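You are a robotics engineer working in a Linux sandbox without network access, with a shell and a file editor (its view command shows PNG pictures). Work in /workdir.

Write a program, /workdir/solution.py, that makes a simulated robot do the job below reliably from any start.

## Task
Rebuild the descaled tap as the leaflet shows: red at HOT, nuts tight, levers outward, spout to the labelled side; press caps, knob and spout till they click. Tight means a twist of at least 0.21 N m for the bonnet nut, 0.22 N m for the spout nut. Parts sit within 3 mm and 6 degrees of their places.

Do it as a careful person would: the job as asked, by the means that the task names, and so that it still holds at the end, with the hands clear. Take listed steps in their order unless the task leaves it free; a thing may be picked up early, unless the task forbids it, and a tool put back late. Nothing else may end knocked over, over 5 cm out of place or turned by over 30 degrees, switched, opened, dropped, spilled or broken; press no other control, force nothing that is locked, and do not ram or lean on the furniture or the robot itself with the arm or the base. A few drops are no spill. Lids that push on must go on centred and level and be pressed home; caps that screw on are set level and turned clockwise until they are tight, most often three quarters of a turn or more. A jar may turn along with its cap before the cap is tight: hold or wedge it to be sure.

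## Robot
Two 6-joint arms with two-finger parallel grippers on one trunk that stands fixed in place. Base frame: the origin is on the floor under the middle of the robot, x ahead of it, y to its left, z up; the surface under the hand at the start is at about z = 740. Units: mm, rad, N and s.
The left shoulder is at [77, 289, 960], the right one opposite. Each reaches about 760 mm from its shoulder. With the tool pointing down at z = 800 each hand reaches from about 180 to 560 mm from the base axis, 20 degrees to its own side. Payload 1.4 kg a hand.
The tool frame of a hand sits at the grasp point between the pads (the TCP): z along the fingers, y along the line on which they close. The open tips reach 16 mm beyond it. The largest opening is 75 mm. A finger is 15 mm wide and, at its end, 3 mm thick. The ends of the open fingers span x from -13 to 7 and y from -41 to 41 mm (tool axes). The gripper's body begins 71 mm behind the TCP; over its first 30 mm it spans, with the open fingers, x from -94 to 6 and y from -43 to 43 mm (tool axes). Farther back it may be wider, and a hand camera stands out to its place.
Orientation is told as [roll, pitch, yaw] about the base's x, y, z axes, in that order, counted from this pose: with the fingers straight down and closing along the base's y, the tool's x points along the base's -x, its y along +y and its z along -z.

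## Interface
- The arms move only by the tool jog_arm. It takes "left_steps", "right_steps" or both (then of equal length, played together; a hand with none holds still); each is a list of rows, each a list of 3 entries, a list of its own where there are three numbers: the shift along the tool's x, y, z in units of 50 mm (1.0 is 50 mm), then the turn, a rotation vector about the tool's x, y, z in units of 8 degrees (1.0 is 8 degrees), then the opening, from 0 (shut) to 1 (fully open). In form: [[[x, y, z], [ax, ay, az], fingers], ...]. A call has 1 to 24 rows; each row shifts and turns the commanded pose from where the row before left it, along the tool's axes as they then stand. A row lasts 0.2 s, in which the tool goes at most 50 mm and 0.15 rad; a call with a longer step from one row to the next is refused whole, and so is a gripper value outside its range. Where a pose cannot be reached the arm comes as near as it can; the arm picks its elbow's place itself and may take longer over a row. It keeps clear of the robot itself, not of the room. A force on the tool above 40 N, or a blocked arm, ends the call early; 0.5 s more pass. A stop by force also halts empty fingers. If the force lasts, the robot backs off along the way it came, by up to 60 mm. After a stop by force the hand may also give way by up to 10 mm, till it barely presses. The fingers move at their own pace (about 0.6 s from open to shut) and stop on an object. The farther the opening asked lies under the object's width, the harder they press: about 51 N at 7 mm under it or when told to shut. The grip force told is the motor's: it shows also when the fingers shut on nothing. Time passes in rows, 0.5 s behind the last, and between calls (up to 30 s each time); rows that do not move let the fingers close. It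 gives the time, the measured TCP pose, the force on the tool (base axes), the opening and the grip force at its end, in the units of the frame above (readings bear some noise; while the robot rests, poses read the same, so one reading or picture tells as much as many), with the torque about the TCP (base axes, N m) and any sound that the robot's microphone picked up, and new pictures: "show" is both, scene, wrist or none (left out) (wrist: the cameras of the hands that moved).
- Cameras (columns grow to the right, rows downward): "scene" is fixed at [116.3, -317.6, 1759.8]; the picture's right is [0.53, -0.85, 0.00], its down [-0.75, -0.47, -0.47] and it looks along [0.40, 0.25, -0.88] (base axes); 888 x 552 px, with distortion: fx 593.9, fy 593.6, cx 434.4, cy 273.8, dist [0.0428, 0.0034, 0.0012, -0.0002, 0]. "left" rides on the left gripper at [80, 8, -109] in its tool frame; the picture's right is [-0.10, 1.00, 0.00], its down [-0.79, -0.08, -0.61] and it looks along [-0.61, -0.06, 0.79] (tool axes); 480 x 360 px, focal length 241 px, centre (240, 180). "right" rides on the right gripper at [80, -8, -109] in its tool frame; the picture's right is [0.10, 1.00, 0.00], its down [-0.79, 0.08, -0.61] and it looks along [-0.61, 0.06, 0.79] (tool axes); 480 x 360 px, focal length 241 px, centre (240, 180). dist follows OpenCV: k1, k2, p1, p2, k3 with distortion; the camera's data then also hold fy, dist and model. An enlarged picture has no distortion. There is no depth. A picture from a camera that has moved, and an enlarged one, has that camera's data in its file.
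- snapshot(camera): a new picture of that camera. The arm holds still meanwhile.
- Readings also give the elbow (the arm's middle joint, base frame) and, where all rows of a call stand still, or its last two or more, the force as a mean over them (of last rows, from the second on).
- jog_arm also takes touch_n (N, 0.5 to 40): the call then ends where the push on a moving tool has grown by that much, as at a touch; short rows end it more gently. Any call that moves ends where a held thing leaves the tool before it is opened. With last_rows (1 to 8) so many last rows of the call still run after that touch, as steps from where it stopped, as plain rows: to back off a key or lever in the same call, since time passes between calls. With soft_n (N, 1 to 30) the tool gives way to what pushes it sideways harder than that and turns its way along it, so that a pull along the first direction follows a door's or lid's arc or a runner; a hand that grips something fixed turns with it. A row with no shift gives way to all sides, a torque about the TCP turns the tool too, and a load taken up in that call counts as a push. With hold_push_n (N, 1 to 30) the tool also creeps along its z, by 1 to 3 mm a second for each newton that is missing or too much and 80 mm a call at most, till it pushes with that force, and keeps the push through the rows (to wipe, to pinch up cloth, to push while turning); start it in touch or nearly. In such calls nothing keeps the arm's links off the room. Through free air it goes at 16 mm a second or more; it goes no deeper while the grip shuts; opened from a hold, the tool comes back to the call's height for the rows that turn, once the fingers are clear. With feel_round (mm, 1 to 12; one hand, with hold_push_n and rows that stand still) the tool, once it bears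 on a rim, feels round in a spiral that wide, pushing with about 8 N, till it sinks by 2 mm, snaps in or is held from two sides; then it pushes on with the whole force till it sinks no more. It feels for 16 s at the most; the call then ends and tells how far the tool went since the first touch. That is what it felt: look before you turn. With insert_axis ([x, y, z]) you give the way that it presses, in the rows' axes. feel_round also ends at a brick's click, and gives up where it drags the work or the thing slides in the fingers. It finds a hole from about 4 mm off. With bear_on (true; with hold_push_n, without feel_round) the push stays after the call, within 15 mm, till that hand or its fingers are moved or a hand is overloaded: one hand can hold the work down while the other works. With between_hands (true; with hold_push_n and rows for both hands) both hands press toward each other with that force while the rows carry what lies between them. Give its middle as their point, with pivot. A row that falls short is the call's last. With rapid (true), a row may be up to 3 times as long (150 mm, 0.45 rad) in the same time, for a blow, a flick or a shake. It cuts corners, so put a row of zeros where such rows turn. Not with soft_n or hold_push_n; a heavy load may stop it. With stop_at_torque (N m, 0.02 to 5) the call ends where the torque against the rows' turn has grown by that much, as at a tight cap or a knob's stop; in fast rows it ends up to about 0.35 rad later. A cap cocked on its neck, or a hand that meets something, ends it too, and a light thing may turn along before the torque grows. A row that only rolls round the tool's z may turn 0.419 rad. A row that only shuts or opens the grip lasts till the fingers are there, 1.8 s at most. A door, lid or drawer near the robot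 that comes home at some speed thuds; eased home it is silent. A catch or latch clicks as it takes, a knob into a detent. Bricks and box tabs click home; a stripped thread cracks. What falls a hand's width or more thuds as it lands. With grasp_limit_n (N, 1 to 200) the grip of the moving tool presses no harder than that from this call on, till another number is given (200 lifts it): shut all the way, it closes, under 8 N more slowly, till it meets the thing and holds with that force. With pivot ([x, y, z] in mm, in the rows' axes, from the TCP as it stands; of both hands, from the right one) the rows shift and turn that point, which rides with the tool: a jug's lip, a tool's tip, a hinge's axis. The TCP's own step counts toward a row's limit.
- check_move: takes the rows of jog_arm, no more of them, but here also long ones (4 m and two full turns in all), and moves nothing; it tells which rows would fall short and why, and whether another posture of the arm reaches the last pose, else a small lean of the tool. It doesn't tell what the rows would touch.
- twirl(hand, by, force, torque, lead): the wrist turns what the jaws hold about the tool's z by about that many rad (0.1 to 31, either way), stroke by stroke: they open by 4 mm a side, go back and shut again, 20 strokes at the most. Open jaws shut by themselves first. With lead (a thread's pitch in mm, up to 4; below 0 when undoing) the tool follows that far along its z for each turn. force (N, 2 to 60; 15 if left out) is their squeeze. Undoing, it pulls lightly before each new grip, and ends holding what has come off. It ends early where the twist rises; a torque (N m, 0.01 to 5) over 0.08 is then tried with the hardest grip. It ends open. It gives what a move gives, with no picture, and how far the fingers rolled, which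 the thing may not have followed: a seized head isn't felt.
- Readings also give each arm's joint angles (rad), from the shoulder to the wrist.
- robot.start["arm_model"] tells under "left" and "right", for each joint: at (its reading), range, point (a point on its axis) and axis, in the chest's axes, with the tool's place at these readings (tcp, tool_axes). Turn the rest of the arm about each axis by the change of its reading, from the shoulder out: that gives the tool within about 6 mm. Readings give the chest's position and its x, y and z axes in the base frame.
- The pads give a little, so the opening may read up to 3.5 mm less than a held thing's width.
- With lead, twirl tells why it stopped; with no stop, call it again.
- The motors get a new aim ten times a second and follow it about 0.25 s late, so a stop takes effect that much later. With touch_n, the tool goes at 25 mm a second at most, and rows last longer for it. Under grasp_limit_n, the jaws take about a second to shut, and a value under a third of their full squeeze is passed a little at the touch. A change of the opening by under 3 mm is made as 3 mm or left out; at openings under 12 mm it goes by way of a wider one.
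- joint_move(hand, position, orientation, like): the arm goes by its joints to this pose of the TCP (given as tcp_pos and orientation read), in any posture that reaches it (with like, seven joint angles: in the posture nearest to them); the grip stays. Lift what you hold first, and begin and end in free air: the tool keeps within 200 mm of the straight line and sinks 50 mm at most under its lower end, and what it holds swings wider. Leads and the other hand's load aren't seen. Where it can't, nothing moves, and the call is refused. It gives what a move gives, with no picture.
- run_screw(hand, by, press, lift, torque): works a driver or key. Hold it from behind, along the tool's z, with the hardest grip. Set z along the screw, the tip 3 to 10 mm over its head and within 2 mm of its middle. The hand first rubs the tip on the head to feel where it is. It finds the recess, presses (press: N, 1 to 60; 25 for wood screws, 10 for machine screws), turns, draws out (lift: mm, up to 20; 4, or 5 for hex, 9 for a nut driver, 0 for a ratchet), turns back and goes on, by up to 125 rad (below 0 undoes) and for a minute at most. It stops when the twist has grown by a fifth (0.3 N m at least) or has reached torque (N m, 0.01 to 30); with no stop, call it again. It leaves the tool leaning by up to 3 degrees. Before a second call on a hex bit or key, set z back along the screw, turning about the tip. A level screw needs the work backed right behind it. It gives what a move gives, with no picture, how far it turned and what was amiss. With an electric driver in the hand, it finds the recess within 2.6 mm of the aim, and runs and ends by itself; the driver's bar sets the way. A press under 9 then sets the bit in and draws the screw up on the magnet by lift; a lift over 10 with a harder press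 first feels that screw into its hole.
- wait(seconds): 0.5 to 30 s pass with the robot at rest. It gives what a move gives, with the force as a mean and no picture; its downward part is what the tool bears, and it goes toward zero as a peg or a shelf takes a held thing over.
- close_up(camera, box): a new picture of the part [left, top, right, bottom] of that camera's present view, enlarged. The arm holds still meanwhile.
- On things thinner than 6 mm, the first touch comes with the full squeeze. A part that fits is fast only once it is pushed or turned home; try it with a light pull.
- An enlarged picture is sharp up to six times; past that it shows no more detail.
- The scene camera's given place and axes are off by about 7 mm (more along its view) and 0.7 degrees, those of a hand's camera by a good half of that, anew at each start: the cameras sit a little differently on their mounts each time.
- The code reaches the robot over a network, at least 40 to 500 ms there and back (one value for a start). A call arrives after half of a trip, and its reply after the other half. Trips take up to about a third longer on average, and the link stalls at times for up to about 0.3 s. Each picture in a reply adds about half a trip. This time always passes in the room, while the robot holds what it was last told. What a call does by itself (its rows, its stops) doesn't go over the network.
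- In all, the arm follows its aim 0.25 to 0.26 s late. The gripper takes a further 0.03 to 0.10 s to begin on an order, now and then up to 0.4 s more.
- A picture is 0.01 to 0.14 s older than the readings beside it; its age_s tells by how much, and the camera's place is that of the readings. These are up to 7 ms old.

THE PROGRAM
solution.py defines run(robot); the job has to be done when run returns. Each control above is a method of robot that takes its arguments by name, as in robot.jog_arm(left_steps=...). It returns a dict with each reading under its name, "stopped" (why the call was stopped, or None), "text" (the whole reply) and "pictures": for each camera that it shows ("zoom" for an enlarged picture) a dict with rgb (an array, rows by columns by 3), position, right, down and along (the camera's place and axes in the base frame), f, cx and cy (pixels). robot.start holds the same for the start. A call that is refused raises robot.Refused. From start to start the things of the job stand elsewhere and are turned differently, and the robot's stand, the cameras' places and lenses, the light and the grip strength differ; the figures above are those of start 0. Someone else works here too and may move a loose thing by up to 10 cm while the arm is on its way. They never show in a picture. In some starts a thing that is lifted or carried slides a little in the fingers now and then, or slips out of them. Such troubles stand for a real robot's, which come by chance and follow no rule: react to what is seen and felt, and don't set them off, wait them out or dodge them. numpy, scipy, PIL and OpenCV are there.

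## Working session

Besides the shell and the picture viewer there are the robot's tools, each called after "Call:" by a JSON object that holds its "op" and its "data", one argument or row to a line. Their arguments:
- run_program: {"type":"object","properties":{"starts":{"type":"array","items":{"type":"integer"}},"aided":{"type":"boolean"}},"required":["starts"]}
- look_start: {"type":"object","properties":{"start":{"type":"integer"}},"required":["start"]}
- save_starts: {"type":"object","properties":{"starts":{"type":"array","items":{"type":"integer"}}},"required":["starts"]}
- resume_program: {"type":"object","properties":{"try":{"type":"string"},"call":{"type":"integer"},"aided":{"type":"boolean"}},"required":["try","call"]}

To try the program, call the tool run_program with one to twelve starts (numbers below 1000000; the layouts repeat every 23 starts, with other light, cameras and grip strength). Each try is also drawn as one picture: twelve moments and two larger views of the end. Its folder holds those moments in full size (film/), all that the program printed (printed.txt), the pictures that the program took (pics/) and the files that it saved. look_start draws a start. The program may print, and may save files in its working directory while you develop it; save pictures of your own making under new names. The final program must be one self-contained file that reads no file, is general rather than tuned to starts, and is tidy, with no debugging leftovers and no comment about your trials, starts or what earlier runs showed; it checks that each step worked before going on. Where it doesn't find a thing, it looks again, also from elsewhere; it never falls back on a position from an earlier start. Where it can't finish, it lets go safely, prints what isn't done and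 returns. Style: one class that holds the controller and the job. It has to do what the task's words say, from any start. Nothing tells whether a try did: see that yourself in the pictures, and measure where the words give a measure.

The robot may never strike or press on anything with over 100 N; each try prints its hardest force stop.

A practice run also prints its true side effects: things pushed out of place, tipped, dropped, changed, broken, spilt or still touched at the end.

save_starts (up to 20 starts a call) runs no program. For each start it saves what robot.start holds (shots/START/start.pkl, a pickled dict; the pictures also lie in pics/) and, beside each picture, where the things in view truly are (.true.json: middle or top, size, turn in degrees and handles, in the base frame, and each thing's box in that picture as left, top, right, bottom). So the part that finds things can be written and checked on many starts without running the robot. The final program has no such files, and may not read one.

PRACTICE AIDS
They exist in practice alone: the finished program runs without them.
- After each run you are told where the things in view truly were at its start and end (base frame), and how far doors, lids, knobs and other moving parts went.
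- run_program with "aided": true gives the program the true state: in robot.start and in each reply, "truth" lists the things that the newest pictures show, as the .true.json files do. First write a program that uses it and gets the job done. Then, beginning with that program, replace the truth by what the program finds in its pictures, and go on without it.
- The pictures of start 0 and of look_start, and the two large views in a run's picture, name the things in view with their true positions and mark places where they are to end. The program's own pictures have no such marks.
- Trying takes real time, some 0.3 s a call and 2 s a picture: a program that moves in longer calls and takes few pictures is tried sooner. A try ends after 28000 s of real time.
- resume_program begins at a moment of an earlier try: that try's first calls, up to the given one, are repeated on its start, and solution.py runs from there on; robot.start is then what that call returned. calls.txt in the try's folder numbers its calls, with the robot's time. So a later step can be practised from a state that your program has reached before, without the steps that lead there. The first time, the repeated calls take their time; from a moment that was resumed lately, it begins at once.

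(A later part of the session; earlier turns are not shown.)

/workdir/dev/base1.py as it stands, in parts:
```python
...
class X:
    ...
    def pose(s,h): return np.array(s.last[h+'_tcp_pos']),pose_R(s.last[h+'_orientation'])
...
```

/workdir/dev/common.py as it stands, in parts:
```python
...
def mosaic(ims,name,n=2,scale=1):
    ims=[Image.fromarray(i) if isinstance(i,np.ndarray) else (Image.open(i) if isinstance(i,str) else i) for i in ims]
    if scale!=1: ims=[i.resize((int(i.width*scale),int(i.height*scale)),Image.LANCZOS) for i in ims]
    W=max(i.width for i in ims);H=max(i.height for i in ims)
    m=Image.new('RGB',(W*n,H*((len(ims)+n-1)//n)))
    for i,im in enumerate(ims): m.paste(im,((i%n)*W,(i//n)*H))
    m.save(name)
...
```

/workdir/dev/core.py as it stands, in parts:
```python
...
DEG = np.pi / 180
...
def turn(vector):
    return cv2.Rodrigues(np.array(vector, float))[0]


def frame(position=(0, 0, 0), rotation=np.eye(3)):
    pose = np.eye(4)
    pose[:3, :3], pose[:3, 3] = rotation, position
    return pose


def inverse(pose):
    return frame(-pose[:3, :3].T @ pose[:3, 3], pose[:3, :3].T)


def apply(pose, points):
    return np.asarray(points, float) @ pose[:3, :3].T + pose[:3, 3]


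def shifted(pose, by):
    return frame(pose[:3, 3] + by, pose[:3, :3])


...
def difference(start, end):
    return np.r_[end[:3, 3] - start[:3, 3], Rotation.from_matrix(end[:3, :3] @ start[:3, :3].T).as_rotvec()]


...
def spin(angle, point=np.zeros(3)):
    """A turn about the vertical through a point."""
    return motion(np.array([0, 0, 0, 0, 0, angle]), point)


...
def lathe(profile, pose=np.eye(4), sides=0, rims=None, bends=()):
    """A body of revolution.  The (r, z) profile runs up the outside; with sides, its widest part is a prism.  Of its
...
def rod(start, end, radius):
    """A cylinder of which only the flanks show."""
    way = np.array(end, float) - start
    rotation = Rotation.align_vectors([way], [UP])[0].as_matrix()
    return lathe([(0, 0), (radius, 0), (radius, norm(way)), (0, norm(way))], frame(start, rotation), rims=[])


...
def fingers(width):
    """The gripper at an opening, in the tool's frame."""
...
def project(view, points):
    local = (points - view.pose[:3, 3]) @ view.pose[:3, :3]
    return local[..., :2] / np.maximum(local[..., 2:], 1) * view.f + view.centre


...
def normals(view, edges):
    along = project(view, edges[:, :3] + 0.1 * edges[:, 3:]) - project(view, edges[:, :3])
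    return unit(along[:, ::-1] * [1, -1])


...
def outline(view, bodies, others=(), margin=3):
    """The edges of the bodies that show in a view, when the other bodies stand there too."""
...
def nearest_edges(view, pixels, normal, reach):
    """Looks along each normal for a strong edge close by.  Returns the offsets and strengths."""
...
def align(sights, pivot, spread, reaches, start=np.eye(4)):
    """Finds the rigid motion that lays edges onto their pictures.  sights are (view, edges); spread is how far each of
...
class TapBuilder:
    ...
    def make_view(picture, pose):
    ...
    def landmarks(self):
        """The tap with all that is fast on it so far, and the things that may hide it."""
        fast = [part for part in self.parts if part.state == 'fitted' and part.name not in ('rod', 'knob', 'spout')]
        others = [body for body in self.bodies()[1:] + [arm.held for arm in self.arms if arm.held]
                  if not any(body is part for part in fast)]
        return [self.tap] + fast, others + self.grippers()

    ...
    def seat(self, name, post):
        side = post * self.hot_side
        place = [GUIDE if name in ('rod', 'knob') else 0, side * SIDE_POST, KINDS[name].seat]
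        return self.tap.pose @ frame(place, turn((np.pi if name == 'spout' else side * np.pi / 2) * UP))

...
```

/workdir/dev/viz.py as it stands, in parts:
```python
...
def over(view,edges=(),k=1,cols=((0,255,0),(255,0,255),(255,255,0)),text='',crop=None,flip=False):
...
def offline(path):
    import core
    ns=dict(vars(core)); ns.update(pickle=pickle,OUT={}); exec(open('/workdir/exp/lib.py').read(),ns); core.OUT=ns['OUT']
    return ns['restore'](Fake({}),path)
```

```bash
cd /workdir && cat src/q_handle.py
```

```text
    # ------------------------------------------------------------------------------------------------------- measuring

    @staticmethod
    def extent(body):
        """The middle of a body, in its own frame, and the span that shows all of it."""
        points = skin(Record(pose=np.eye(4), solids=body.solids))
        return (points.min(0) + points.max(0)) / 2, norm(np.ptp(points, axis=0)) + 22

    @staticmethod
    def height(part):
        return part.pose[2, 3] - part.seat[2, 3]

    def match(self, views, part, grid, turns, spread, others):
        """Finds a part in the views among the shifts and turns, and fits it.  Returns the matched share."""
        middle = self.extent(part)[0]
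        blur = max(1.5, 0.4 * pixels_per_mm(views[0], apply(part.pose, middle)))
        part.pose = search(views, part, grid, turns, blur, others)[1]
        share = refine(views, part, middle, spread, others)
        self.note('match', views, [part], others, share)  # DEV
        return share

    def sight_loose(self, arm, part, reach):
        """Measures a standing part with a hand's camera.  Returns whether it is within reach mm of where it was."""
        middle, span = (part.kind.hold, 70) if part.name == 'rod' else self.extent(part)
        before, others = part.pose, self.grippers() + self.bodies(part)
        view = self.look(arm, apply(before, middle), span + 2 * reach)
        turns = both_ways(UP, min(part.kind.period / 2, reach * DEG), 4 * DEG)
        lean = 0.02 if part.name in ('rod', 'spout') or part.on_post else 0.001
        spread = [5, 5, 0.2 * reach, lean, lean, 0.1 if part.kind.period else 1e-4]
        if self.match([view], part, level_grid(reach, 0.8), turns, spread, others) > 0.55:
            return True
        part.pose = before
        return False

    def register(self, view, at):
        """Corrects the pose of an enlarged view by what is fast on the tap so far."""
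        fixed, others = self.landmarks()
        edges = outline(view, fixed, others)
        if len(edges) >= 30:
            motions = shifts(both_ways(view.pose[:3, 0], 6, 0.4), both_ways(view.pose[:3, 1], 6, 0.4))
            moved = motions[rate(view, edges, motions, max(1.5, 0.3 * pixels_per_mm(view, at))).argmax()]
            moved, _, share = align([(view, edges)], at, [3, 3, 3, 0.004, 0.004, 0.004], (4, 3, 2, 1.5), moved)
            view.pose = inverse(moved) @ view.pose
            self.note('register', [view], fixed, others, share)  # DEV

    def look_from_both(self, arm, part):
        """Views of a part at the tap from both hands, and what may hide it in them.  Notes where the tools truly are."""
        views = []
        for eye in arm, self.other(arm):
            given = self.camera(eye)
            for index, (x, z, span) in enumerate(part.kind.sights):
                at = apply(part.pose, [x, 0, z])
                views.append(self.look(eye, at, span))
                if index == 0:
                    self.register(views[-1], at)
                    given = views[-1].pose
                views[-1].pose = given
            eye.seen = given @ inverse(eye.mount)
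        return views, [Record(pose=eye.seen, solids=fingers(eye.width)) for eye in self.arms] + self.bodies(part)

    def sight_held(self, arm, reach):
        """Measures, from both hands, where the held part is over the tap.  Returns how high it is over its seat."""
        part, tool = arm.held, self.tool(arm)
        self.check_grip(arm)
        part.pose = tool @ part.grip
        views, others = self.look_from_both(arm, part)
        spread, fits = [2, 2, 2, 0.02, 0.02, 0.05 if part.kind.period else 1e-4], []
        yaws = both_ways(UP, 2 * reach * DEG * part.kind.keyed, 3 * DEG)
        for reach, turns in (reach, yaws), (12, both_ways(tool[:3, 1], 24 * DEG, 6 * DEG)):
            part.pose = arm.seen @ part.grip
            grid = shifts(*(both_ways(axis, limit, max(0.5, limit / 16)) for axis, limit in zip(tool[:3, :3].T, (reach, 2, reach))))
            fits.append((self.match(views, part, grid, turns, spread, others) - 0.05 * len(fits), part.pose))
            if fits[0][0] > 0.72:
                break
        share, pose = max(fits, key=lambda fit: fit[0])
        print('    held', 'cam', difference(tool, arm.seen)[:3], 'grip change', difference(arm.seen @ part.grip, pose) * [1, 1, 1, 57, 57, 57], np.array([f[0] for f in fits]))  # DEV
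        if share >= 0.45:
            part.grip = inverse(arm.seen) @ pose
        part.pose = arm.seen @ part.grip
        if share < 0.45:
            raise Setback('it cannot be seen in the hand')
        return self.height(part)

    def sight_placed(self, arm, part, reach):
        """Measures, from both hands, a part that is on its post.  Returns whether it was seen there."""
        views, others = self.look_from_both(arm, part)
        spread, fits = [1, 1, 2, 0.06, 0.06, 0.05 if part.kind.period else 1e-4], [(0.62, part.pose)]
        heights = np.unique(np.maximum(self.height(part) + both_ways(1, reach, 5), 0))
        guesses = [part.pose] + [shifted(part.seat, height * UP) for height in heights]
        if part.name == 'lever':
            guesses = [part.seat @ DROOP, part.seat, part.pose]
        for part.pose in guesses:
            turns = TIPPED * (1 if len(fits) == 1 else 1.5)
            grid = shifts(both_ways(UP, 3, 0.5))
            if part.kind.period:
                turns = both_ways(UP, 30 * DEG, 2 * DEG if part.kind.keyed else 5 * DEG)
            elif part.name == 'rod':
                turns = np.vstack([0.2 * TIPPED, 0.4 * TIPPED[1:]])
            elif part.name == 'knob':
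                turns, grid = UNTURNED, shifts(*(both_ways(axis, 6, 0.6) for axis in np.eye(3)))
            fits.append((self.match(views, part, grid, turns, spread, others), part.pose))
            if fits[-1][0] > 0.85:
                break
        share, part.pose = max(fits, key=lambda fit: fit[0])
        print('    placed', difference(part.seat, part.pose) * [1, 1, 1, 57, 57, 57], np.array([f[0] for f in fits[1:]]))  # DEV
        return share > fits[0][0]

    def sight_washer(self, arm, part):
        """Looks down into a post.  Returns whether grey rubber shows at its bottom, with bare brass above."""
        at = self.over_seat(part, 75)[:3, 3]
        yaw = bearing(at - arm.points[0])
        self.travel(arm, self.raised(arm, frame(at - 10 * unit((at - arm.points[0]) * [1, 1, 0]) + 125 * UP, leaning(20 * DEG, yaw)), 0))
        view = self.look(arm, at, 60)
        self.register(view, at)

        def warmth_of(*circles):
            points = apply(part.seat, np.vstack([circle(r, z)[:, :3] for r, z in circles]))
            return warmth(view, points[~hidden(points, view.pose[:3, 3], [self.tap])])

        rim, wall, bottom = warmth_of((11.3, 24.1)), warmth_of((8.6, 15), (8.6, 18)), warmth_of((5.5, 10), (6.5, 10))
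        print('    washer', rim, wall, bottom, view.pose[:3, 3] - at)  # DEV
        self.note('bore', [view], [Record(pose=part.seat, solids=part.solids)], [self.tap], bottom)  # DEV
        return bottom < 0.35 * rim < wall

    def tip_height(self, arm):
        """How high the fingertips are over the table, as the hand's camera sees it."""
        at = apply(self.tool(arm), FINGERTIP)
        view = self.look(arm, at - 10 * UP, 100)
        self.register(view, at)
        return apply(view.pose @ inverse(arm.mount), FINGERTIP)[2]

    # -------------------------------------------------------------------------------------------------------- handling

    def other(self, arm):
        return self.left if arm is self.right else self.right

    @staticmethod
    def way_out(part, tool):
        """The way in which open fingers leave a part: upward, but not through the spout's bow."""
        return -tool[:3, 2] if part.name == 'spout' else UP

    @staticmethod
    def is_gripping(arm, part):
        return -6 < arm.width - SOFT.get(part.name, part.kind.width) < 3.5

    def check_grip(self, arm):
        if not self.is_gripping(arm, arm.held):
            raise Setback('it has slipped')

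    def grasp(self, arm, part, grip):
        """Shuts the fingers on a part with the tool at grip, following the part to where it is seen."""
        relative, out = inverse(part.pose) @ grip, self.way_out(part, grip)
        self.make_room(arm, grip[:3, 3])
        arm.in_step, arm.opening = False, part.kind.opening
        self.travel(arm, shifted(grip, 40 * out))
        for distance, reach in (40, 16), (14, 5), (3, 3):
            if distance < 40:
                self.expect(self.move(arm, shifted(part.pose @ relative, distance * out), 6))
            if not self.sight_loose(arm, part, reach):
                part.state = 'lost'
                raise Setback('it is not where it was')
            print('    take', distance, part.pose[:3, 3], difference(part.pose @ relative, self.tool(arm)) * [1, 1, 1, 57, 57, 57])  # DEV
        self.settle(arm, part.pose @ relative, FINGERTIP, (1.0, 1.0, 0.7), 10)
        print('    settled', difference(part.pose @ relative, self.tool(arm)) * [1, 1, 1, 57, 57, 57])  # DEV
        self.set_fingers(arm, SOFT.get(part.name, 0), grasp_limit_n=part.kind.squeeze)
        print('    width', arm.width, arm.grip)  # DEV
        if not self.is_gripping(arm, part):
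            raise Setback('the fingers missed it')
        if part.name in SOFT:
            part.solids = [squashed(SHAPES[part.name][0], (arm.width + 0.6) / part.kind.width)]
            part.pose = frame(part.pose[:3, 3], turn((bearing(self.tool(arm)[:3, 1]) - np.pi / 2) * UP))
        part.grip = inverse(self.tool(arm)) @ part.pose
        part.grip[1, 3] -= apply(part.grip, part.kind.hold)[1]
        part.state, arm.held = 'held', part

    def lift(self, arm, height=40):
        self.expect(self.move(arm, shifted(self.tool(arm), height * UP), 6))

    def carrying(self, arm, pose, grip):
        """The tool's pose that brings the held part to a pose; a round part is turned to suit the planned grip."""
        tool = pose @ inverse(arm.held.grip)
        return tool if arm.held.kind.keyed else spin(bearing(grip[:3, 1]) - bearing(tool[:3, 1]), pose[:3, 3]) @ tool

    def let_go(self, arm, pose):
        """Leaves the held part at a pose.  Rubber is let spring back between the fingers."""
        part = arm.held
        if part.name in SOFT:
            for opening in np.arange(arm.opening + 3.1, part.kind.width + 4, 3.1):
                self.set_fingers(arm, opening)
        else:
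            self.ease(arm)
        self.set_fingers(arm, part.kind.opening)
        part.pose, part.solids, part.state, arm.held = pose, SHAPES[part.name], 'loose', None
        self.expect(self.move(arm, shifted(self.tool(arm), 35 * self.way_out(part, self.tool(arm))), 7))

    def put_down(self, arm, stop, grip):
        """Sets the held part on the table."""
        tool = self.carrying(arm, stop, grip)
        self.make_room(arm, stop[:3, 3])
        self.travel(arm, shifted(tool, 25 * UP))
        self.expect(self.move(arm, shifted(tool, 4 * UP), 6))
        aim = self.loaded(arm, self.lines(arm, [shifted(tool, -UP)], 10)[-1], 0.5, stop[:3, 3])
        self.expect(self.send(arm, [(arm.aim + aim) / 2, aim, aim, aim]))
        pose = self.tool(arm) @ arm.held.grip
        self.let_go(arm, frame([*pose[:2, 3], TABLE], turn(bearing(pose[:3, 0]) * UP)))

    # --------------------------------------------------------------------------------------------------------- fitting

    @staticmethod
    def over_seat(part, height):
        """A part's pose over its seat, with its bottom at a height over the table."""
        return shifted(part.seat, (height - part.kind.seat) * UP)

    def line_up(self, arm, gate):
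        """Brings the held part to just over a gate, so that a dip of the shoulder takes it straight in."""
        part = arm.held
        for attempt in range(12):
            dip = self.jacobian(arm, part.pose[:3, 3])[:3, SHOULDER]
            height = part.pose[2, 3] - TABLE - gate
            near = 1 < height < HOVER + 3
            goal = shifted(self.over_seat(part, gate), ((height if near else HOVER) + 1) * dip / dip[2] - UP)
            step = difference(part.pose, self.carrying(arm, goal, self.tool(arm)) @ part.grip)
            print('    line_up', gate, 'h %.1f' % height, step * [1, 1, 1, 57, 57, 57])  # DEV
            askew = norm(step[3:]) > (2 + 0.2 * attempt) * DEG
            if near and not askew and norm(step[:2]) < 0.6 + 0.07 * attempt:
                return
            point = (self.tool(arm) @ part.grip)[:3, 3]
            if askew or norm(step[:2]) > 4 or step[2] < -5:
                tool = motion(step, point) @ self.tool(arm)
                self.expect(self.follow(arm, self.lines(arm, [shifted(tool, max(8, -step[2]) * UP), shifted(tool, UP)], 4)))
            else:
                tool = shifted(self.tool(arm), 0.85 * step[:3])
            self.settle(arm, tool, part.grip[:3, 3], (0.4, 0.4, 2.0), 5)
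            self.sight_held(arm, 3)
        raise Setback('it does not line up')

    def aim_at_rod(self, arm, knob):
        """The rod has play in its guide, so the knob goes to where the rod is seen."""
        rod = next(part for part in self.parts if part.name == 'rod')
        if not self.sight_placed(arm, rod, 0):
            raise Setback('the rod cannot be seen')
        knob.seat = frame([*apply(rod.pose, 90 * UP)[:2], knob.seat[2, 3]])

    def insert(self, arm, grip):
        """Takes the held part through its gates."""
        part, self.clicked = arm.held, False
        self.stand_by(self.other(arm))
        self.travel(arm, self.carrying(arm, self.over_seat(part, part.kind.gates[0] + 14), grip))
        self.sight_held(arm, 8)
        for gate in part.kind.gates:
            depth = min(part.kind.entry, gate - part.kind.seat)
            for attempt in range(5):
                if part.name == 'knob':
                    self.aim_at_rod(arm, part)
                self.line_up(arm, gate)
                self.dip(arm, part.pose[2, 3] - TABLE - gate + depth)
                if part.name in SOFT:
                    break
                self.sight_held(arm, 7)
                print('    gate', gate, 'at %.1f' % (part.pose[2, 3] - TABLE - gate), difference(part.seat, part.pose) * [1, 1, 0, 57, 57, 0])  # DEV
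                if part.pose[2, 3] - TABLE < gate - 2 or self.clicked:
                    break
                self.lift(arm, 12)
                self.sight_held(arm, 5)
            else:
                raise Setback('it does not go on')
            part.on_post = True

    def lower(self, arm, height):
        """Lets the held part slide down its post till it is at a height over its seat."""
        part = arm.held
        self.expect(self.move(arm, shifted(self.tool(arm), part.seat[:3, 3] + height * UP - part.pose[:3, 3]), 4))

    def is_home(self, part, tolerance):
        return (self.clicked or part.name not in CLICKING) and self.height(part) < tolerance

    def bring_home(self, arm):
        """Presses the held part, which is on its post, into its seat."""
        part = arm.held

        def home():
            self.sight_held(arm, 7)
            return self.clicked or self.is_home(part, 0.8)

        if self.height(part) > 9 and part.name not in PUSHED:
            self.lower(arm, 5 if part.name in CLICKING else 1)
        self.bear_down(arm, part.pose[:3, 3], home, PUSHES[-2] if part.name in (*PUSHED, *CLICKING) else 11)

    def true_up(self, arm):
        """Turns a held lever or spout to its heading, or swings the knob on its rod till it is over the guide."""
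        part = arm.held
        self.ease(arm)
        for _ in range(3):
            self.sight_held(arm, 3)
            error, pivot = difference(part.pose, part.seat), (self.tool(arm) @ part.grip)[:3, 3]
            print('    true_up', error * [1, 1, 1, 57, 57, 57])  # DEV
            if self.is_true(part, 0.5):
                return
            if part.kind.keyed:
                step = motion(np.r_[0, 0, 0, error[5] * UP], pivot)
            else:
                step = motion(np.r_[0, 0, 0, np.cross(UP, error[:3]) / 75], pivot - 75 * UP)
            self.expect(self.move(arm, step @ self.tool(arm), 3))

    @staticmethod
    def is_true(part, strictness=1.0):
        """Whether a lever or the spout points the right way, and the knob stands over the guide."""
        error = difference(part.pose, part.seat) / strictness
        return abs(error[5]) < 3 * DEG if part.kind.keyed else part.name != 'knob' or norm(error[:2]) < 2.2

    def push_home(self, arm, part, limit):
        """Presses a part that stands on its post down with the fingertips."""
        arm.opening, top = PUSHED[part.name]
        point = apply(part.pose, top * UP)
        turned = (leaning(tilt, bearing(point - arm.points[0])) for tilt in part.kind.tilts)
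        poses = [frame(point + 8 * UP, rotation) @ frame(-FINGERTIP) for rotation in turned]
        strains = [self.strain(arm, [pose, shifted(pose, -25 * UP)], np.zeros((1, 3)), part.kind) for pose in poses]
        over = poses[np.argmin(np.maximum(strains, 1))]
        self.expect(self.follow(arm, self.lines(arm, [shifted(over, 15 * UP), over], 5)))
        for attempt in range(6):
            if not self.sight_placed(arm, part, 0):
                return
            ahead, dip = self.height(part) / 4, self.jacobian(arm, point)[:3, SHOULDER]
            step = apply(part.pose, top * UP) - apply(arm.seen, FINGERTIP) - ahead * UP
            aside = step - step[2] * dip / dip[2]
            print('    aim', aside, step[2])  # DEV
            if norm(aside) < 0.7 + 0.15 * attempt:
                break
            self.settle(arm, shifted(self.tool(arm), 0.8 * aside), FINGERTIP, (0.4, 0.4, 2.0), 5)
        self.dip(arm, -step[2] - ahead - 1)

        def home():
            part.pose = shifted(part.seat, min(self.height(part), self.tip_height(arm) - part.seat[2, 3] - top) * UP)
            print('      tip at %.1f' % self.height(part))  # DEV
            return self.clicked or self.is_home(part, 0.3)

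        self.bear_down(arm, point, home, limit)
        self.ease(arm)
        self.lift(arm, 25)

    def see_home(self, arm, part):
        """Checks that a part which was let go of is in its seat, and presses it home if it is not."""
        for attempt in range(6):
            if part.name == 'washer' and self.sight_washer(arm, part):
                return
            if not self.sight_placed(arm, part, 15):
                part.state = 'lost'
                raise Setback('it is not on its post')
            if self.is_home(part, 1.8) and lean_of(part.pose) < (8 if part.name == 'lever' else 5) * DEG:
                return
            if part.name not in PUSHED:
                break
            self.push_home(arm, part, 5 + 3 * attempt if lean_of(part.pose) > 8 * DEG else PUSHES[-1])
        raise Setback('it does not go home')
```

```bash
cd /workdir && cat dev/sf.py dev/harness.py exp/lib.py exp/e4.py exp/m.py dev/viz.py dev/nv.py dev/vv.py dev/ed.py
```

```text
from viz import *
L=pickle.load(open('runs/039_start4/log.pkl','rb')); N=L['out']['notes']
def full(v):
    w=TapBuilder.make_view(dict(rgb=v.rgb,f=v.f,cx=v.centre[0]+.5,cy=v.centre[1]+.5),v.pose); w.grain=v.grain; return w
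def mk(p):
    p=Record(**p); S=p.stub
    angles = np.linspace(0, np.pi, 11)
    bow = np.column_stack([p.bow * (1 - np.cos(angles)), 0 * angles, S + p.riser + p.bow * np.sin(angles)])
    riser = lathe([(0, 0), (p.rs-1, 0), (p.rs, 1), (p.rs, S), (12.45, S), (12.45, S + p.c1), (p.r, S + p.c2), (p.r, S + p.riser), (0, S + p.riser)], rims=[1, 2, 4, 5, 6])
    outlet = lathe([(0, -p.drop), (p.ro, -p.drop), (p.ro, p.lo - p.drop), (p.r, p.lo - p.drop), (p.r, 0), (0, 0)], frame(bow[-1]), rims=[1, 2])
    return [riser, outlet] + [rod(a, b, p.r) for a, b in zip(bow, bow[1:])]
p=dict(stub=36,riser=90,bow=48,drop=21,r=9.4,rs=4.7,c1=5,c2=9,ro=10.6,lo=11.6)
sp=[n['k'] for n in N if n['name']=='spout' and n['tag']=='match']
groups=[[0],[22],[24],[27,28,29,30]]+[[k for k in sp if N[k]['n']==n][:4] for n in sorted({N[k]['n'] for k in sp if 1880<N[k]['n']<1935})[::2]]
print(groups); G=[]
for g in groups:
    vs=[full(N[k]['view']) for k in g]; occ=[Record(pose=t,solids=fingers(w)) for t,w in N[g[0]]['arms']]
    occ+= [Record(pose=frame([585,190,740],turn([0,0,0])),solids=rack_solids()),Record(pose=frame([520,-100,798]),solids=SHAPES['spout nut'])]
    b=Record(pose=N[g[0]]['poses'][0][1]@frame([0,0,-12]),solids=mk(p))
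    if g==[0]: b.pose=frame([585,110,742],turn([0,0,np.pi])@turn([0,.035,0]))
    T=np.vstack([both_ways(UP,18*DEG,6*DEG)+t for t in TIPPED/3])
    b.pose=search(vs,b,shifts(*(both_ways(a,7,1.4) for a in np.eye(3))),T,2,occ)[1]
    for i in range(2): s=refine(vs,b,np.array([0,0,60.]),[5,5,5,.05,.05,.1],occ)
    print(g,round(s,2),b.pose[:3,3],bearing(b.pose[:3,0])/DEG,lean_of(b.pose)/DEG); G.append((vs,b.pose,occ))
def score(p,keep=False):
    so=mk(p); t=0
    for i,(vs,ps,occ) in enumerate(G):
        b=Record(pose=ps@frame([0,0,p0['stub']-p['stub']]),solids=so)
        sights=[(v,outline(v,[b],occ)) for v in vs]; mv=align(sights,apply(ps,[0,0,60.]),[5,5,5,.05,.05,.1],(3,2,1.5))[0]
        if keep: G[i]=(vs,mv@b.pose,occ)
        for v,e in sights:
            e=move_edges(mv,e); o,s=nearest_edges(v,project(v,e[:,:3]),normals(v,e),4); t+=np.mean(np.where(s>0,np.minimum(np.abs(o)/v.grain,2),2))
    return t
p0=dict(p); s0=score(p); print(s0)
for st in (1.5,.7,.3):
    for k in p:
        for d in (st,-st):
            d*=(.3 if k in('r','rs','ro') else .5 if k in('c1','c2') else 1)
            while True:
                q=dict(p); q[k]+=d; s=score(q)
                if s<s0: p,s0=q,s
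                else: break
    score(p,True); p0=dict(p); s0=score(p); print({k:round(v,2) for k,v in p.items()},s0)
ims=[]
for vs,ps,occ in G:
    b=Record(pose=ps,solids=mk(p)); print(round(refine(vs,b,np.array([0,0,60.]),[5,5,5,.05,.05,.1],occ),2),b.pose[:3,3])
    ims+=[over(v,[outline(v,[b],occ)],k=.8,flip=True) for v in vs]
mosaic(ims[:3]+ims[-1:]+ims[3:7]+ims[-4:],'m1.png',4)

import pickle, time, traceback, os
np.set_printoptions(precision=2,suppress=True,linewidth=200)
class Spy:
    def __init__(s,robot): s.r=robot; s.start=robot.start; s.Refused=robot.Refused; s.log=[]; s.n=0; s.tag=None; s.last=robot.start
    def __getattr__(s,name):
        def f(**k):
            r=getattr(s.r,name)(**k); s.n+=1
            if 'left_tcp_pos' in r: s.last=r
            ex=[l for l in r.get('text','').split('\n') if l and not l.startswith(('left_','right_','chest','t:')) and 'joints allow' not in l and l!='taken' and 'stops so far' not in l and 'stopped in row' not in l and 'of its own' not in l and 'pics/' not in l and 'picture' not in l.lower()]
            if ex or r.get('stopped'): print('   [%d]'%s.n,name,r.get('stopped') or '',ex)
            s.log.append(dict(n=s.n,name=name,args=k,tag=s.tag,reply={a:b for a,b in r.items() if a!='pictures'}))
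            return r
        return f
OUT={}
def run(robot):
    spy=Spy(robot); t0=time.time()
    try: main(spy)
    except Exception: traceback.print_exc(file=__import__('sys').stdout)
    finally:
        pickle.dump(dict(start={k:v for k,v in robot.start.items()},log=spy.log,out=OUT),open('log.pkl','wb')); print('calls',spy.n,'sim t',spy.last['t'],'real',round(time.time()-t0),'cpu',round(time.process_time()))
def slim(v): return Record(**{k:x for k,x in vars(v).items() if k not in('image','maps')})
NOTES=[]
def _note(self,tag,views,bodies,others,share):
    for v in views:
        k=len(NOTES); e=outline(v,bodies,others)
        NOTES.append(dict(k=k,tag=tag,n=self.robot.n,name=getattr(bodies[-1],'name','tap'),share=share,view=slim(v),edges=e.astype('f'),poses=[(getattr(x,'name','tap'),x.pose.copy()) for x in bodies],
            arms=[(self.tool(a),a.width) for a in self.arms]))
TapBuilder.note=_note; OUT['notes']=NOTES
def save(b,tag):
    st=dict(n=b.robot.n,arms=[{k:v for k,v in vars(a).items() if k!='held'} for a in b.arms],held=[None if a.held is None else [p is a.held for p in b.parts].index(True) for a in b.arms],
      parts=[{k:v for k,v in vars(p).items() if k not in('solids','kind')} for p in b.parts],tap=b.tap.pose,rack=b.rack.pose,
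      rest={k:v for k,v in vars(b).items() if k not in('robot','arms','left','right','parts','tap','rack','carry')},start={k:v for k,v in b.robot.start.items()})
    pickle.dump(st,open('ck_%s.pkl'%tag,'wb')); print('== checkpoint',tag,'call',b.robot.n,'t',b.robot.last['t'])
def restore(spy,path):
    st=pickle.load(open(path,'rb')); now=spy.start; spy.n=st.get('n',0); spy.start=st['start']; b=TapBuilder(spy); vars(b).update(st['rest']); b.tap=Record(pose=st['tap'],solids=tap_solids()); b.rack=Record(pose=st['rack'],solids=rack_solids())
    b.parts=[Record(**{'on_post':p['state']=='fitted','tight':False,**p},solids=SHAPES[p['name']],kind=KINDS[p['name']]) for p in st['parts']]
    for p in b.parts:
        if p.seat is not None:
            p.seat=p.seat.copy(); p.seat[2,3]=TABLE+p.kind.seat
            if p.state=='fitted' and p.name not in ('lever','rod'): p.pose=p.seat
    for a,d,h in zip(b.arms,st['arms'],st['held']): vars(a).update(d); a.held=None if h is None else b.parts[h]
    if 'left_tcp_pos' in now:
        for a in b.arms: b.read(a,now)
    return b
def snap(b,a,p,t,span=70):
    at=apply(p.seat,b.extent(p)[0]) if p.name not in SOFT else p.seat[:3,3]*[1,1,0]+[0,0,TABLE+76]
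    for e in (a,b.other(a)): OUT.setdefault('v',[]).append((p.name+' '+t,slim(b.look(e,at,span))))
def fit_simple(b,step): b.fit(*step)
def slim(v): return Record(**{k:x for k,x in vars(v).items() if k not in('image','maps')})
def main(spy):
    b=restore(spy,'/workdir/runs/038_start4/ck_18.pkl'); spy.n=2003
    p=b.parts[-1]; p.seat=b.seat('spout',0); p.pose=spin(18*DEG,p.seat[:3,3])@p.seat; p.state='fitted'
    for l in b.parts:
        if l.name=='lever' and l.seat[1,3]>-100: l.pose=spin(-73*DEG,l.seat[:3,3])@l.seat
    V=OUT['v']=[]; c=b.tap.pose[:3,3]
    for a in b.arms: a.in_step=False; a.post=None; a.opening=75
    def shoot(a):
        v=b.look(a); b.locate_camera(v,False); V.append((a.name,slim(v)))
        for pt,span in (((48,0,110),190),((96,0,112),70),((0,0,44),70),((48,0,172),70)):
            z=b.look(a,apply(p.pose,pt),span); z.pose=v.pose; V.append((a.name,slim(z)))
    for a in b.arms:
        b.park(b.other(a))
        for off,t,y in (([-165,235,215],30,55),([-70,180,160],30,85),([-140,130,200],25,50)):
            a.post=None; b.travel(a,frame(c+np.array(off)*[1,a.side,1],leaning(t*DEG,-a.side*y*DEG))); shoot(a)
    b.park(b.right); save(b,'shot')
import sys; sys.path.insert(0,'/workdir/dev')
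from core import *
from common import mosaic, plots, load_pic
import pickle, time, glob, json
np.set_printoptions(precision=2,suppress=True,linewidth=200)
class Fake:
    def __init__(s,start): s.start=start
def bright(rgb): 
    g=np.median(rgb); return np.clip(255*(rgb/255.)**(np.log(.5)/np.log(max(g,20)/255)),0,255).astype(np.uint8)
def over(view,edges=(),k=1,cols=((0,255,0),(255,0,255),(255,255,0)),text='',crop=None,flip=False):
    im=cv2.resize(bright(view.rgb),None,fx=k,fy=k,interpolation=cv2.INTER_CUBIC)
    for e,c in zip(edges,cols*9):
        for u in project(view,e[:,:3]):
            x,y=((u+.5)*k-.5).round().astype(int)
            if 0<x<im.shape[1] and 0<y<im.shape[0]: im[y-1:y+1,x-1:x+1]=c
    if crop is not None:
        u=((project(view,crop[0])+.5)*k).astype(int); h=crop[1]; im=np.pad(im,((h,h),(h,h),(0,0))); u=np.clip(u,0,[im.shape[1]-2*h,im.shape[0]-2*h]); im=im[u[1]:u[1]+2*h,u[0]:u[0]+2*h].copy()
    if flip: im=im[::-1,::-1].copy()
    cv2.putText(im,text,(4,14),0,.5,(255,255,255),1,cv2.LINE_AA); return im
def offline(path):
    import core
    ns=dict(vars(core)); ns.update(pickle=pickle,OUT={}); exec(open('/workdir/exp/lib.py').read(),ns); core.OUT=ns['OUT']
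    return ns['restore'](Fake({}),path)
from viz import *
import sys
L=pickle.load(open(sys.argv[1]+'/log.pkl','rb')); N=L['out']['notes']
if len(sys.argv)==2: print(' '.join('%d:%s/%s/%.2f'%(n['k'],n['tag'][0],n['name'][:4],n['share']) for n in N)); sys.exit()
ks=[]
for a in sys.argv[2].split(','):
    ks+=list(range(int(a.split(':')[0]),int(a.split(':')[1]))) if ':' in a else [int(a)]
plain='p' in sys.argv[3:]; sc=[float(x) for x in sys.argv[3:] if x[0] in '01']; sc=sc[0] if sc else .8
ims=[over(N[k]['view'],[] if plain else [N[k]['edges']],k=sc*480/N[k]['view'].rgb.shape[1],flip=N[k]['view'].rgb.shape[1]!=888,text='%d n%d %s %s %.2f'%(N[k]['k'],N[k]['n'],N[k]['tag'],N[k]['name'],N[k]['share'])) for k in ks]
mosaic(ims,'m1.png',max(1,int(1560/(480*sc))))
from viz import *
import sys
V=pickle.load(open(sys.argv[1]+'/log.pkl','rb'))['out']['v']; k=float(sys.argv[2]) if len(sys.argv)>2 else .8
if len(sys.argv)>3: V=[V[int(i)] for i in sys.argv[3].split(',')]
mosaic([over(v[1],[],k=k*480/v[1].rgb.shape[1],flip=v[1].rgb.shape[1]!=888,text='%d %s'%(i,v[0])) for i,v in enumerate(V)],'m1.png',int(1560/(480*k)))
def sub(path,old,new):
    path='/workdir/'+path; s=open(path).read(); assert s.count(old)==1,(path,old,s.count(old)); open(path,'w').write(s.replace(old,new))
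def redef(path,name,new):
    """replace method/function `name` by new text"""
    import re
    path='/workdir/'+path; L=open(path).read().split('\n')
    i=[k for k,l in enumerate(L) if re.match(r'\s*def %s\('%name,l) and len(l)-len(l.lstrip())<=4]; assert len(i)==1,(name,i); i=i[0]
    ind=len(L[i])-len(L[i].lstrip()); j=i+1
    while j<len(L) and (not L[j].strip() or len(L[j])-len(L[j].lstrip())>ind): j+=1
    while not L[j-1].strip(): j-=1
    if L[i-1].strip()=='@staticmethod': i-=1
    new=new.strip('\n')
    open(path,'w').write('\n'.join(L[:i]+([new] if new else [])+L[j+(0 if new else 1):]))
```

```bash
cd /workdir && python3 dev/vv.py runs/040_start4 0.62 && ls runs/040_start4 runs/040_start4/film | head -40
```

```text
runs/040_start4:
calls.txt
ck_shot.pkl
film
film.png
log.pkl
pics
printed.txt
solution.py

runs/040_start4/film:
00_3158s.png
01_3158s.png
02_3326s.png
03_3326s.png
04_3326s.png
05_3505s.png
06_3505s.png
07_3691s.png
08_3691s.png
09_3691s.png
10_3704s.png
11_3704s.png
```

View /workdir/m1.png

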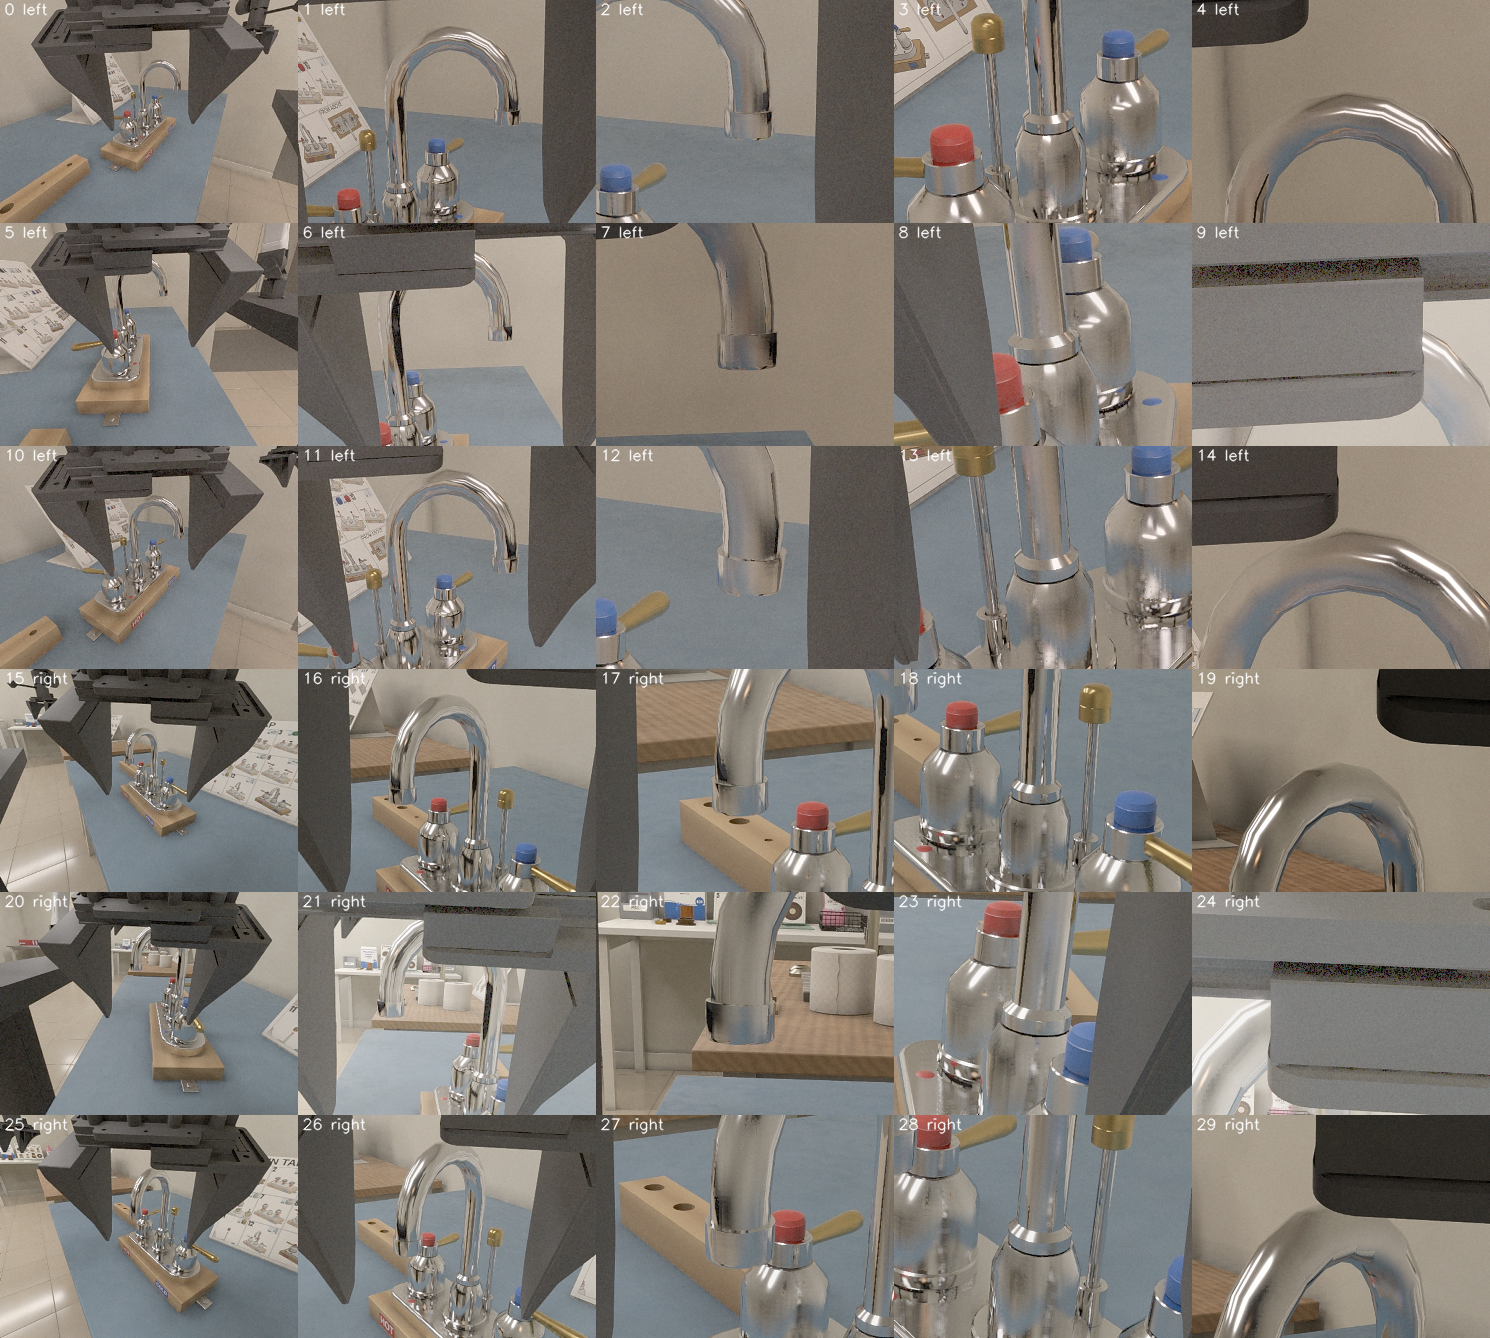

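```bash
cd /workdir && cat > dev/sf2.py <<'E'
from viz import *
L=pickle.load(open('runs/040_start4/log.pkl','rb')); V=L['out']['v']
b=offline('runs/040_start4/ck_shot.pkl')
def full(v):
    w=TapBuilder.make_view(dict(rgb=v.rgb,f=v.f,cx=v.centre[0]+.5,cy=v.centre[1]+.5),v.pose.copy()); w.grain=v.grain; return w
def mk(p):
    p=Record(**p); S=36
    angles = np.linspace(0, np.pi, 11)
    bow = np.column_stack([p.bow * (1 - np.cos(angles)), 0 * angles, S + p.riser + p.high * np.sin(angles)])
    riser = lathe([(0, 0), (3.7, 0), (4.7, 1), (4.7, S), (p.rc, S), (p.rc, S + p.c1), (p.r, S + p.c2), (p.r, S + p.riser), (0, S + p.riser)], rims=[1, 2, 4, 5, 6])
    outlet = lathe([(0, -p.drop), (p.ro, -p.drop), (p.ro, p.lo - p.drop), (p.r, p.lo - p.drop), (p.r, 0), (0, 0)], frame(bow[-1]), rims=[1, 2])
    return [riser, outlet] + [rod(a, b, p.r) for a, b in zip(bow, bow[1:])]
p=dict(riser=90,bow=48,high=48,drop=21,r=9.4,rc=12.45,c1=5,c2=9,ro=10.6,lo=11.6)
sp=b.parts[-1]; fixed=b.landmarks()[0]
G=[]
for g in range(6):
    vs=[full(V[5*g+i][1]) for i in range(5)]; arm=b.left if V[5*g][0]=='left' else b.right
    occ=[Record(pose=vs[0].pose@inverse(arm.mount),solids=fingers(75))]
    # re-register with all zooms
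    sights=[(v,outline(v,fixed,occ+[sp])) for v in (vs[0],vs[1],vs[3])]
    mv,_,sh=align(sights,apply(sp.pose,[0,0,20]),[3,3,3,.02,.02,.02],(4,3,2,1.5))
    for v in vs: v.pose=inverse(mv)@v.pose
    print(g,round(sh,2),difference(sp.pose,mv@sp.pose)*[1,1,1,57,57,57])
    keep=[1,2,3,4] if g in (0,2,3,5) else [1,2,3]
    G.append(([vs[i] for i in keep],occ+fixed))
ims=[]
for vs,occ in G:
    ims+=[over(v,[outline(v,[sp],occ)],k=.8,flip=True) for v in vs]
mosaic(ims[:4]+ims[7:15]+ims[-4:],'m1.png',4)
pickle.dump((G and [([dict(rgb=v.rgb,f=v.f,centre=v.centre,pose=v.pose,grain=v.grain) for v in vs],occ[0].pose) for vs,occ in G]),open('/tmp/g.pkl','wb'))
E
python3 dev/sf2.py
```

```text
0 0.78 [-0.16 -0.65  0.43 -0.    0.25 -0.08]
1 0.75 [-0.33  0.89  0.69  0.23 -0.44  0.05]
2 0.76 [-0.31  0.39  0.65 -0.15 -0.51 -0.21]
3 0.78 [-0.88 -0.78  0.72 -0.09  0.1   0.01]
4 0.74 [-0.43 -1.4   0.53 -0.56 -0.16 -0.31]
5 0.79 [-0.09 -0.02  0.1  -0.01  0.22  0.02]
```

View /workdir/m1.png

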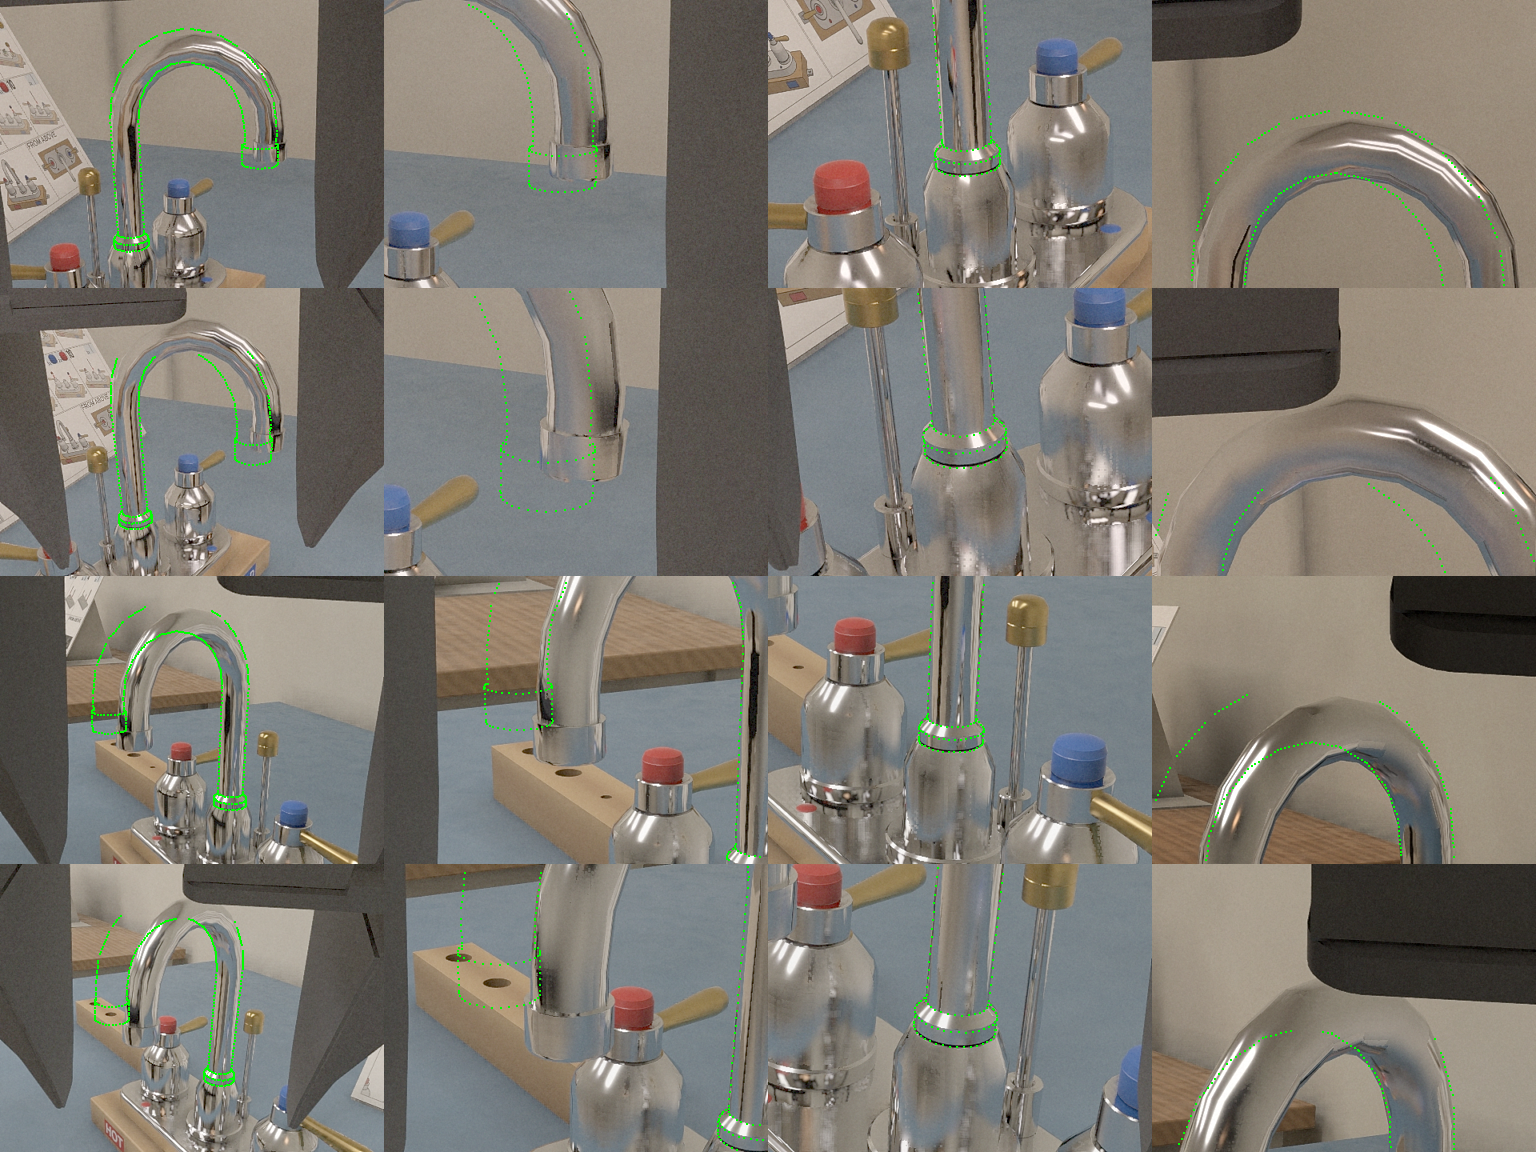

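```bash
cd /workdir && cat >> dev/sf2.py <<'E'
views=[v for vs,_ in G for v in vs]; occs=[o for vs,o in G for v in vs]
def pose_of(p): return frame([0,0,0])@spin(p['yaw']*DEG,sp.seat[:3,3])@shifted(sp.seat,np.array([p['x'],p['y'],p['z']]))@frame([0,0,0],turn([p['a']*DEG,p['b']*DEG,0]))
p.update(yaw=0,x=0,y=0,z=0,a=0,b=0)
def score(p,reach=4):
    body=Record(pose=pose_of(p),solids=mk(p)); t=0
    for v,o in zip(views,occs):
        e=outline(v,[body],o[:1])
        if len(e)<5: continue
        off,s=nearest_edges(v,project(v,e[:,:3]),normals(v,e),reach); t+=np.mean(np.where(s>0,np.minimum(np.abs(off)/v.grain,reach/2),reach/2))
    return t
print([(y,round(score({**p,'yaw':y},8),1)) for y in range(-6,14,2)])
p['yaw']=min(range(-6,14,1),key=lambda y:score({**p,'yaw':y},8))
for st,reach in ((1.5,8),(.7,6),(.4,4),(.2,4),(.1,3)):
    s0=score(p,reach)
    for k in p:
        for d in (st,-st):
            d*=(.3 if k in('r','rc','ro','a','b') else .5 if k in('c1','c2','x','y','z') else 1)
            while True:
                q=dict(p); q[k]+=d; s=score(q,reach)
                if s<s0: p,s0=q,s
                else: break
    print({k:round(v,2) for k,v in p.items()},s0,flush=True)
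body=Record(pose=pose_of(p),solids=mk(p)); ims=[]
for vs,occ in G:
    ims+=[over(v,[outline(v,[body],occ)],k=.8,flip=True) for v in vs]
mosaic(ims[:4]+ims[7:15]+ims[-4:],'m1.png',4)
E
time python3 dev/sf2.py
```

```text
0 0.78 [-0.16 -0.65  0.43 -0.    0.25 -0.08]
1 0.75 [-0.33  0.89  0.69  0.23 -0.44  0.05]
2 0.76 [-0.31  0.39  0.65 -0.15 -0.51 -0.21]
3 0.78 [-0.88 -0.78  0.72 -0.09  0.1   0.01]
4 0.74 [-0.43 -1.4   0.53 -0.56 -0.16 -0.31]
5 0.79 [-0.09 -0.02  0.1  -0.01  0.22  0.02]
[(-6, np.float64(28.8)), (-4, np.float64(28.8)), (-2, np.float64(29.0)), (0, np.float64(28.1)), (2, np.float64(28.6)), (4, np.float64(29.0)), (6, np.float64(28.6)), (8, np.float64(28.9)), (10, np.float64(27.9)), (12, np.float64(28.0))]
{'riser': 90, 'bow': 49.5, 'high': 45.0, 'drop': 19.5, 'r': 8.5, 'rc': 12.0, 'c1': 5.75, 'c2': 8.25, 'ro': 10.6, 'lo': 11.6, 'yaw': 10, 'x': 0, 'y': 0, 'z': 0, 'a': 0, 'b': 0} 24.883180000392777
{'riser': 90, 'bow': 49.5, 'high': 44.3, 'drop': 20.2, 'r': 8.08, 'rc': 12.63, 'c1': 5.75, 'c2': 8.25, 'ro': 10.39, 'lo': 11.6, 'yaw': 10, 'x': 0, 'y': 0, 'z': 0, 'a': 0, 'b': 0} 19.992310415600507
{'riser': 90, 'bow': 49.5, 'high': 44.3, 'drop': 20.2, 'r': 8.08, 'rc': 12.51, 'c1': 5.75, 'c2': 8.25, 'ro': 10.39, 'lo': 11.6, 'yaw': 10, 'x': 0, 'y': 0, 'z': 0, 'a': 0, 'b': 0} 15.887425621806694
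{'riser': 90, 'bow': 49.5, 'high': 44.5, 'drop': 20.2, 'r': 8.08, 'rc': 12.51, 'c1': 5.75, 'c2': 8.15, 'ro': 10.39, 'lo': 11.6, 'yaw': 10, 'x': 0, 'y': 0, 'z': 0, 'a': 0, 'b': 0} 15.852319322030821
{'riser': 90, 'bow': 49.5, 'high': 44.5, 'drop': 20.1, 'r': 8.05, 'rc': 12.54, 'c1': 5.75, 'c2': 8.15, 'ro': 10.39, 'lo': 11.6, 'yaw': 9.9, 'x': 0.05, 'y': -0.05, 'z': -0.05, 'a': 0, 'b': 0} 13.767784489826065
real	0m31.293s
user	0m31.118s
sys	0m0.138s
```

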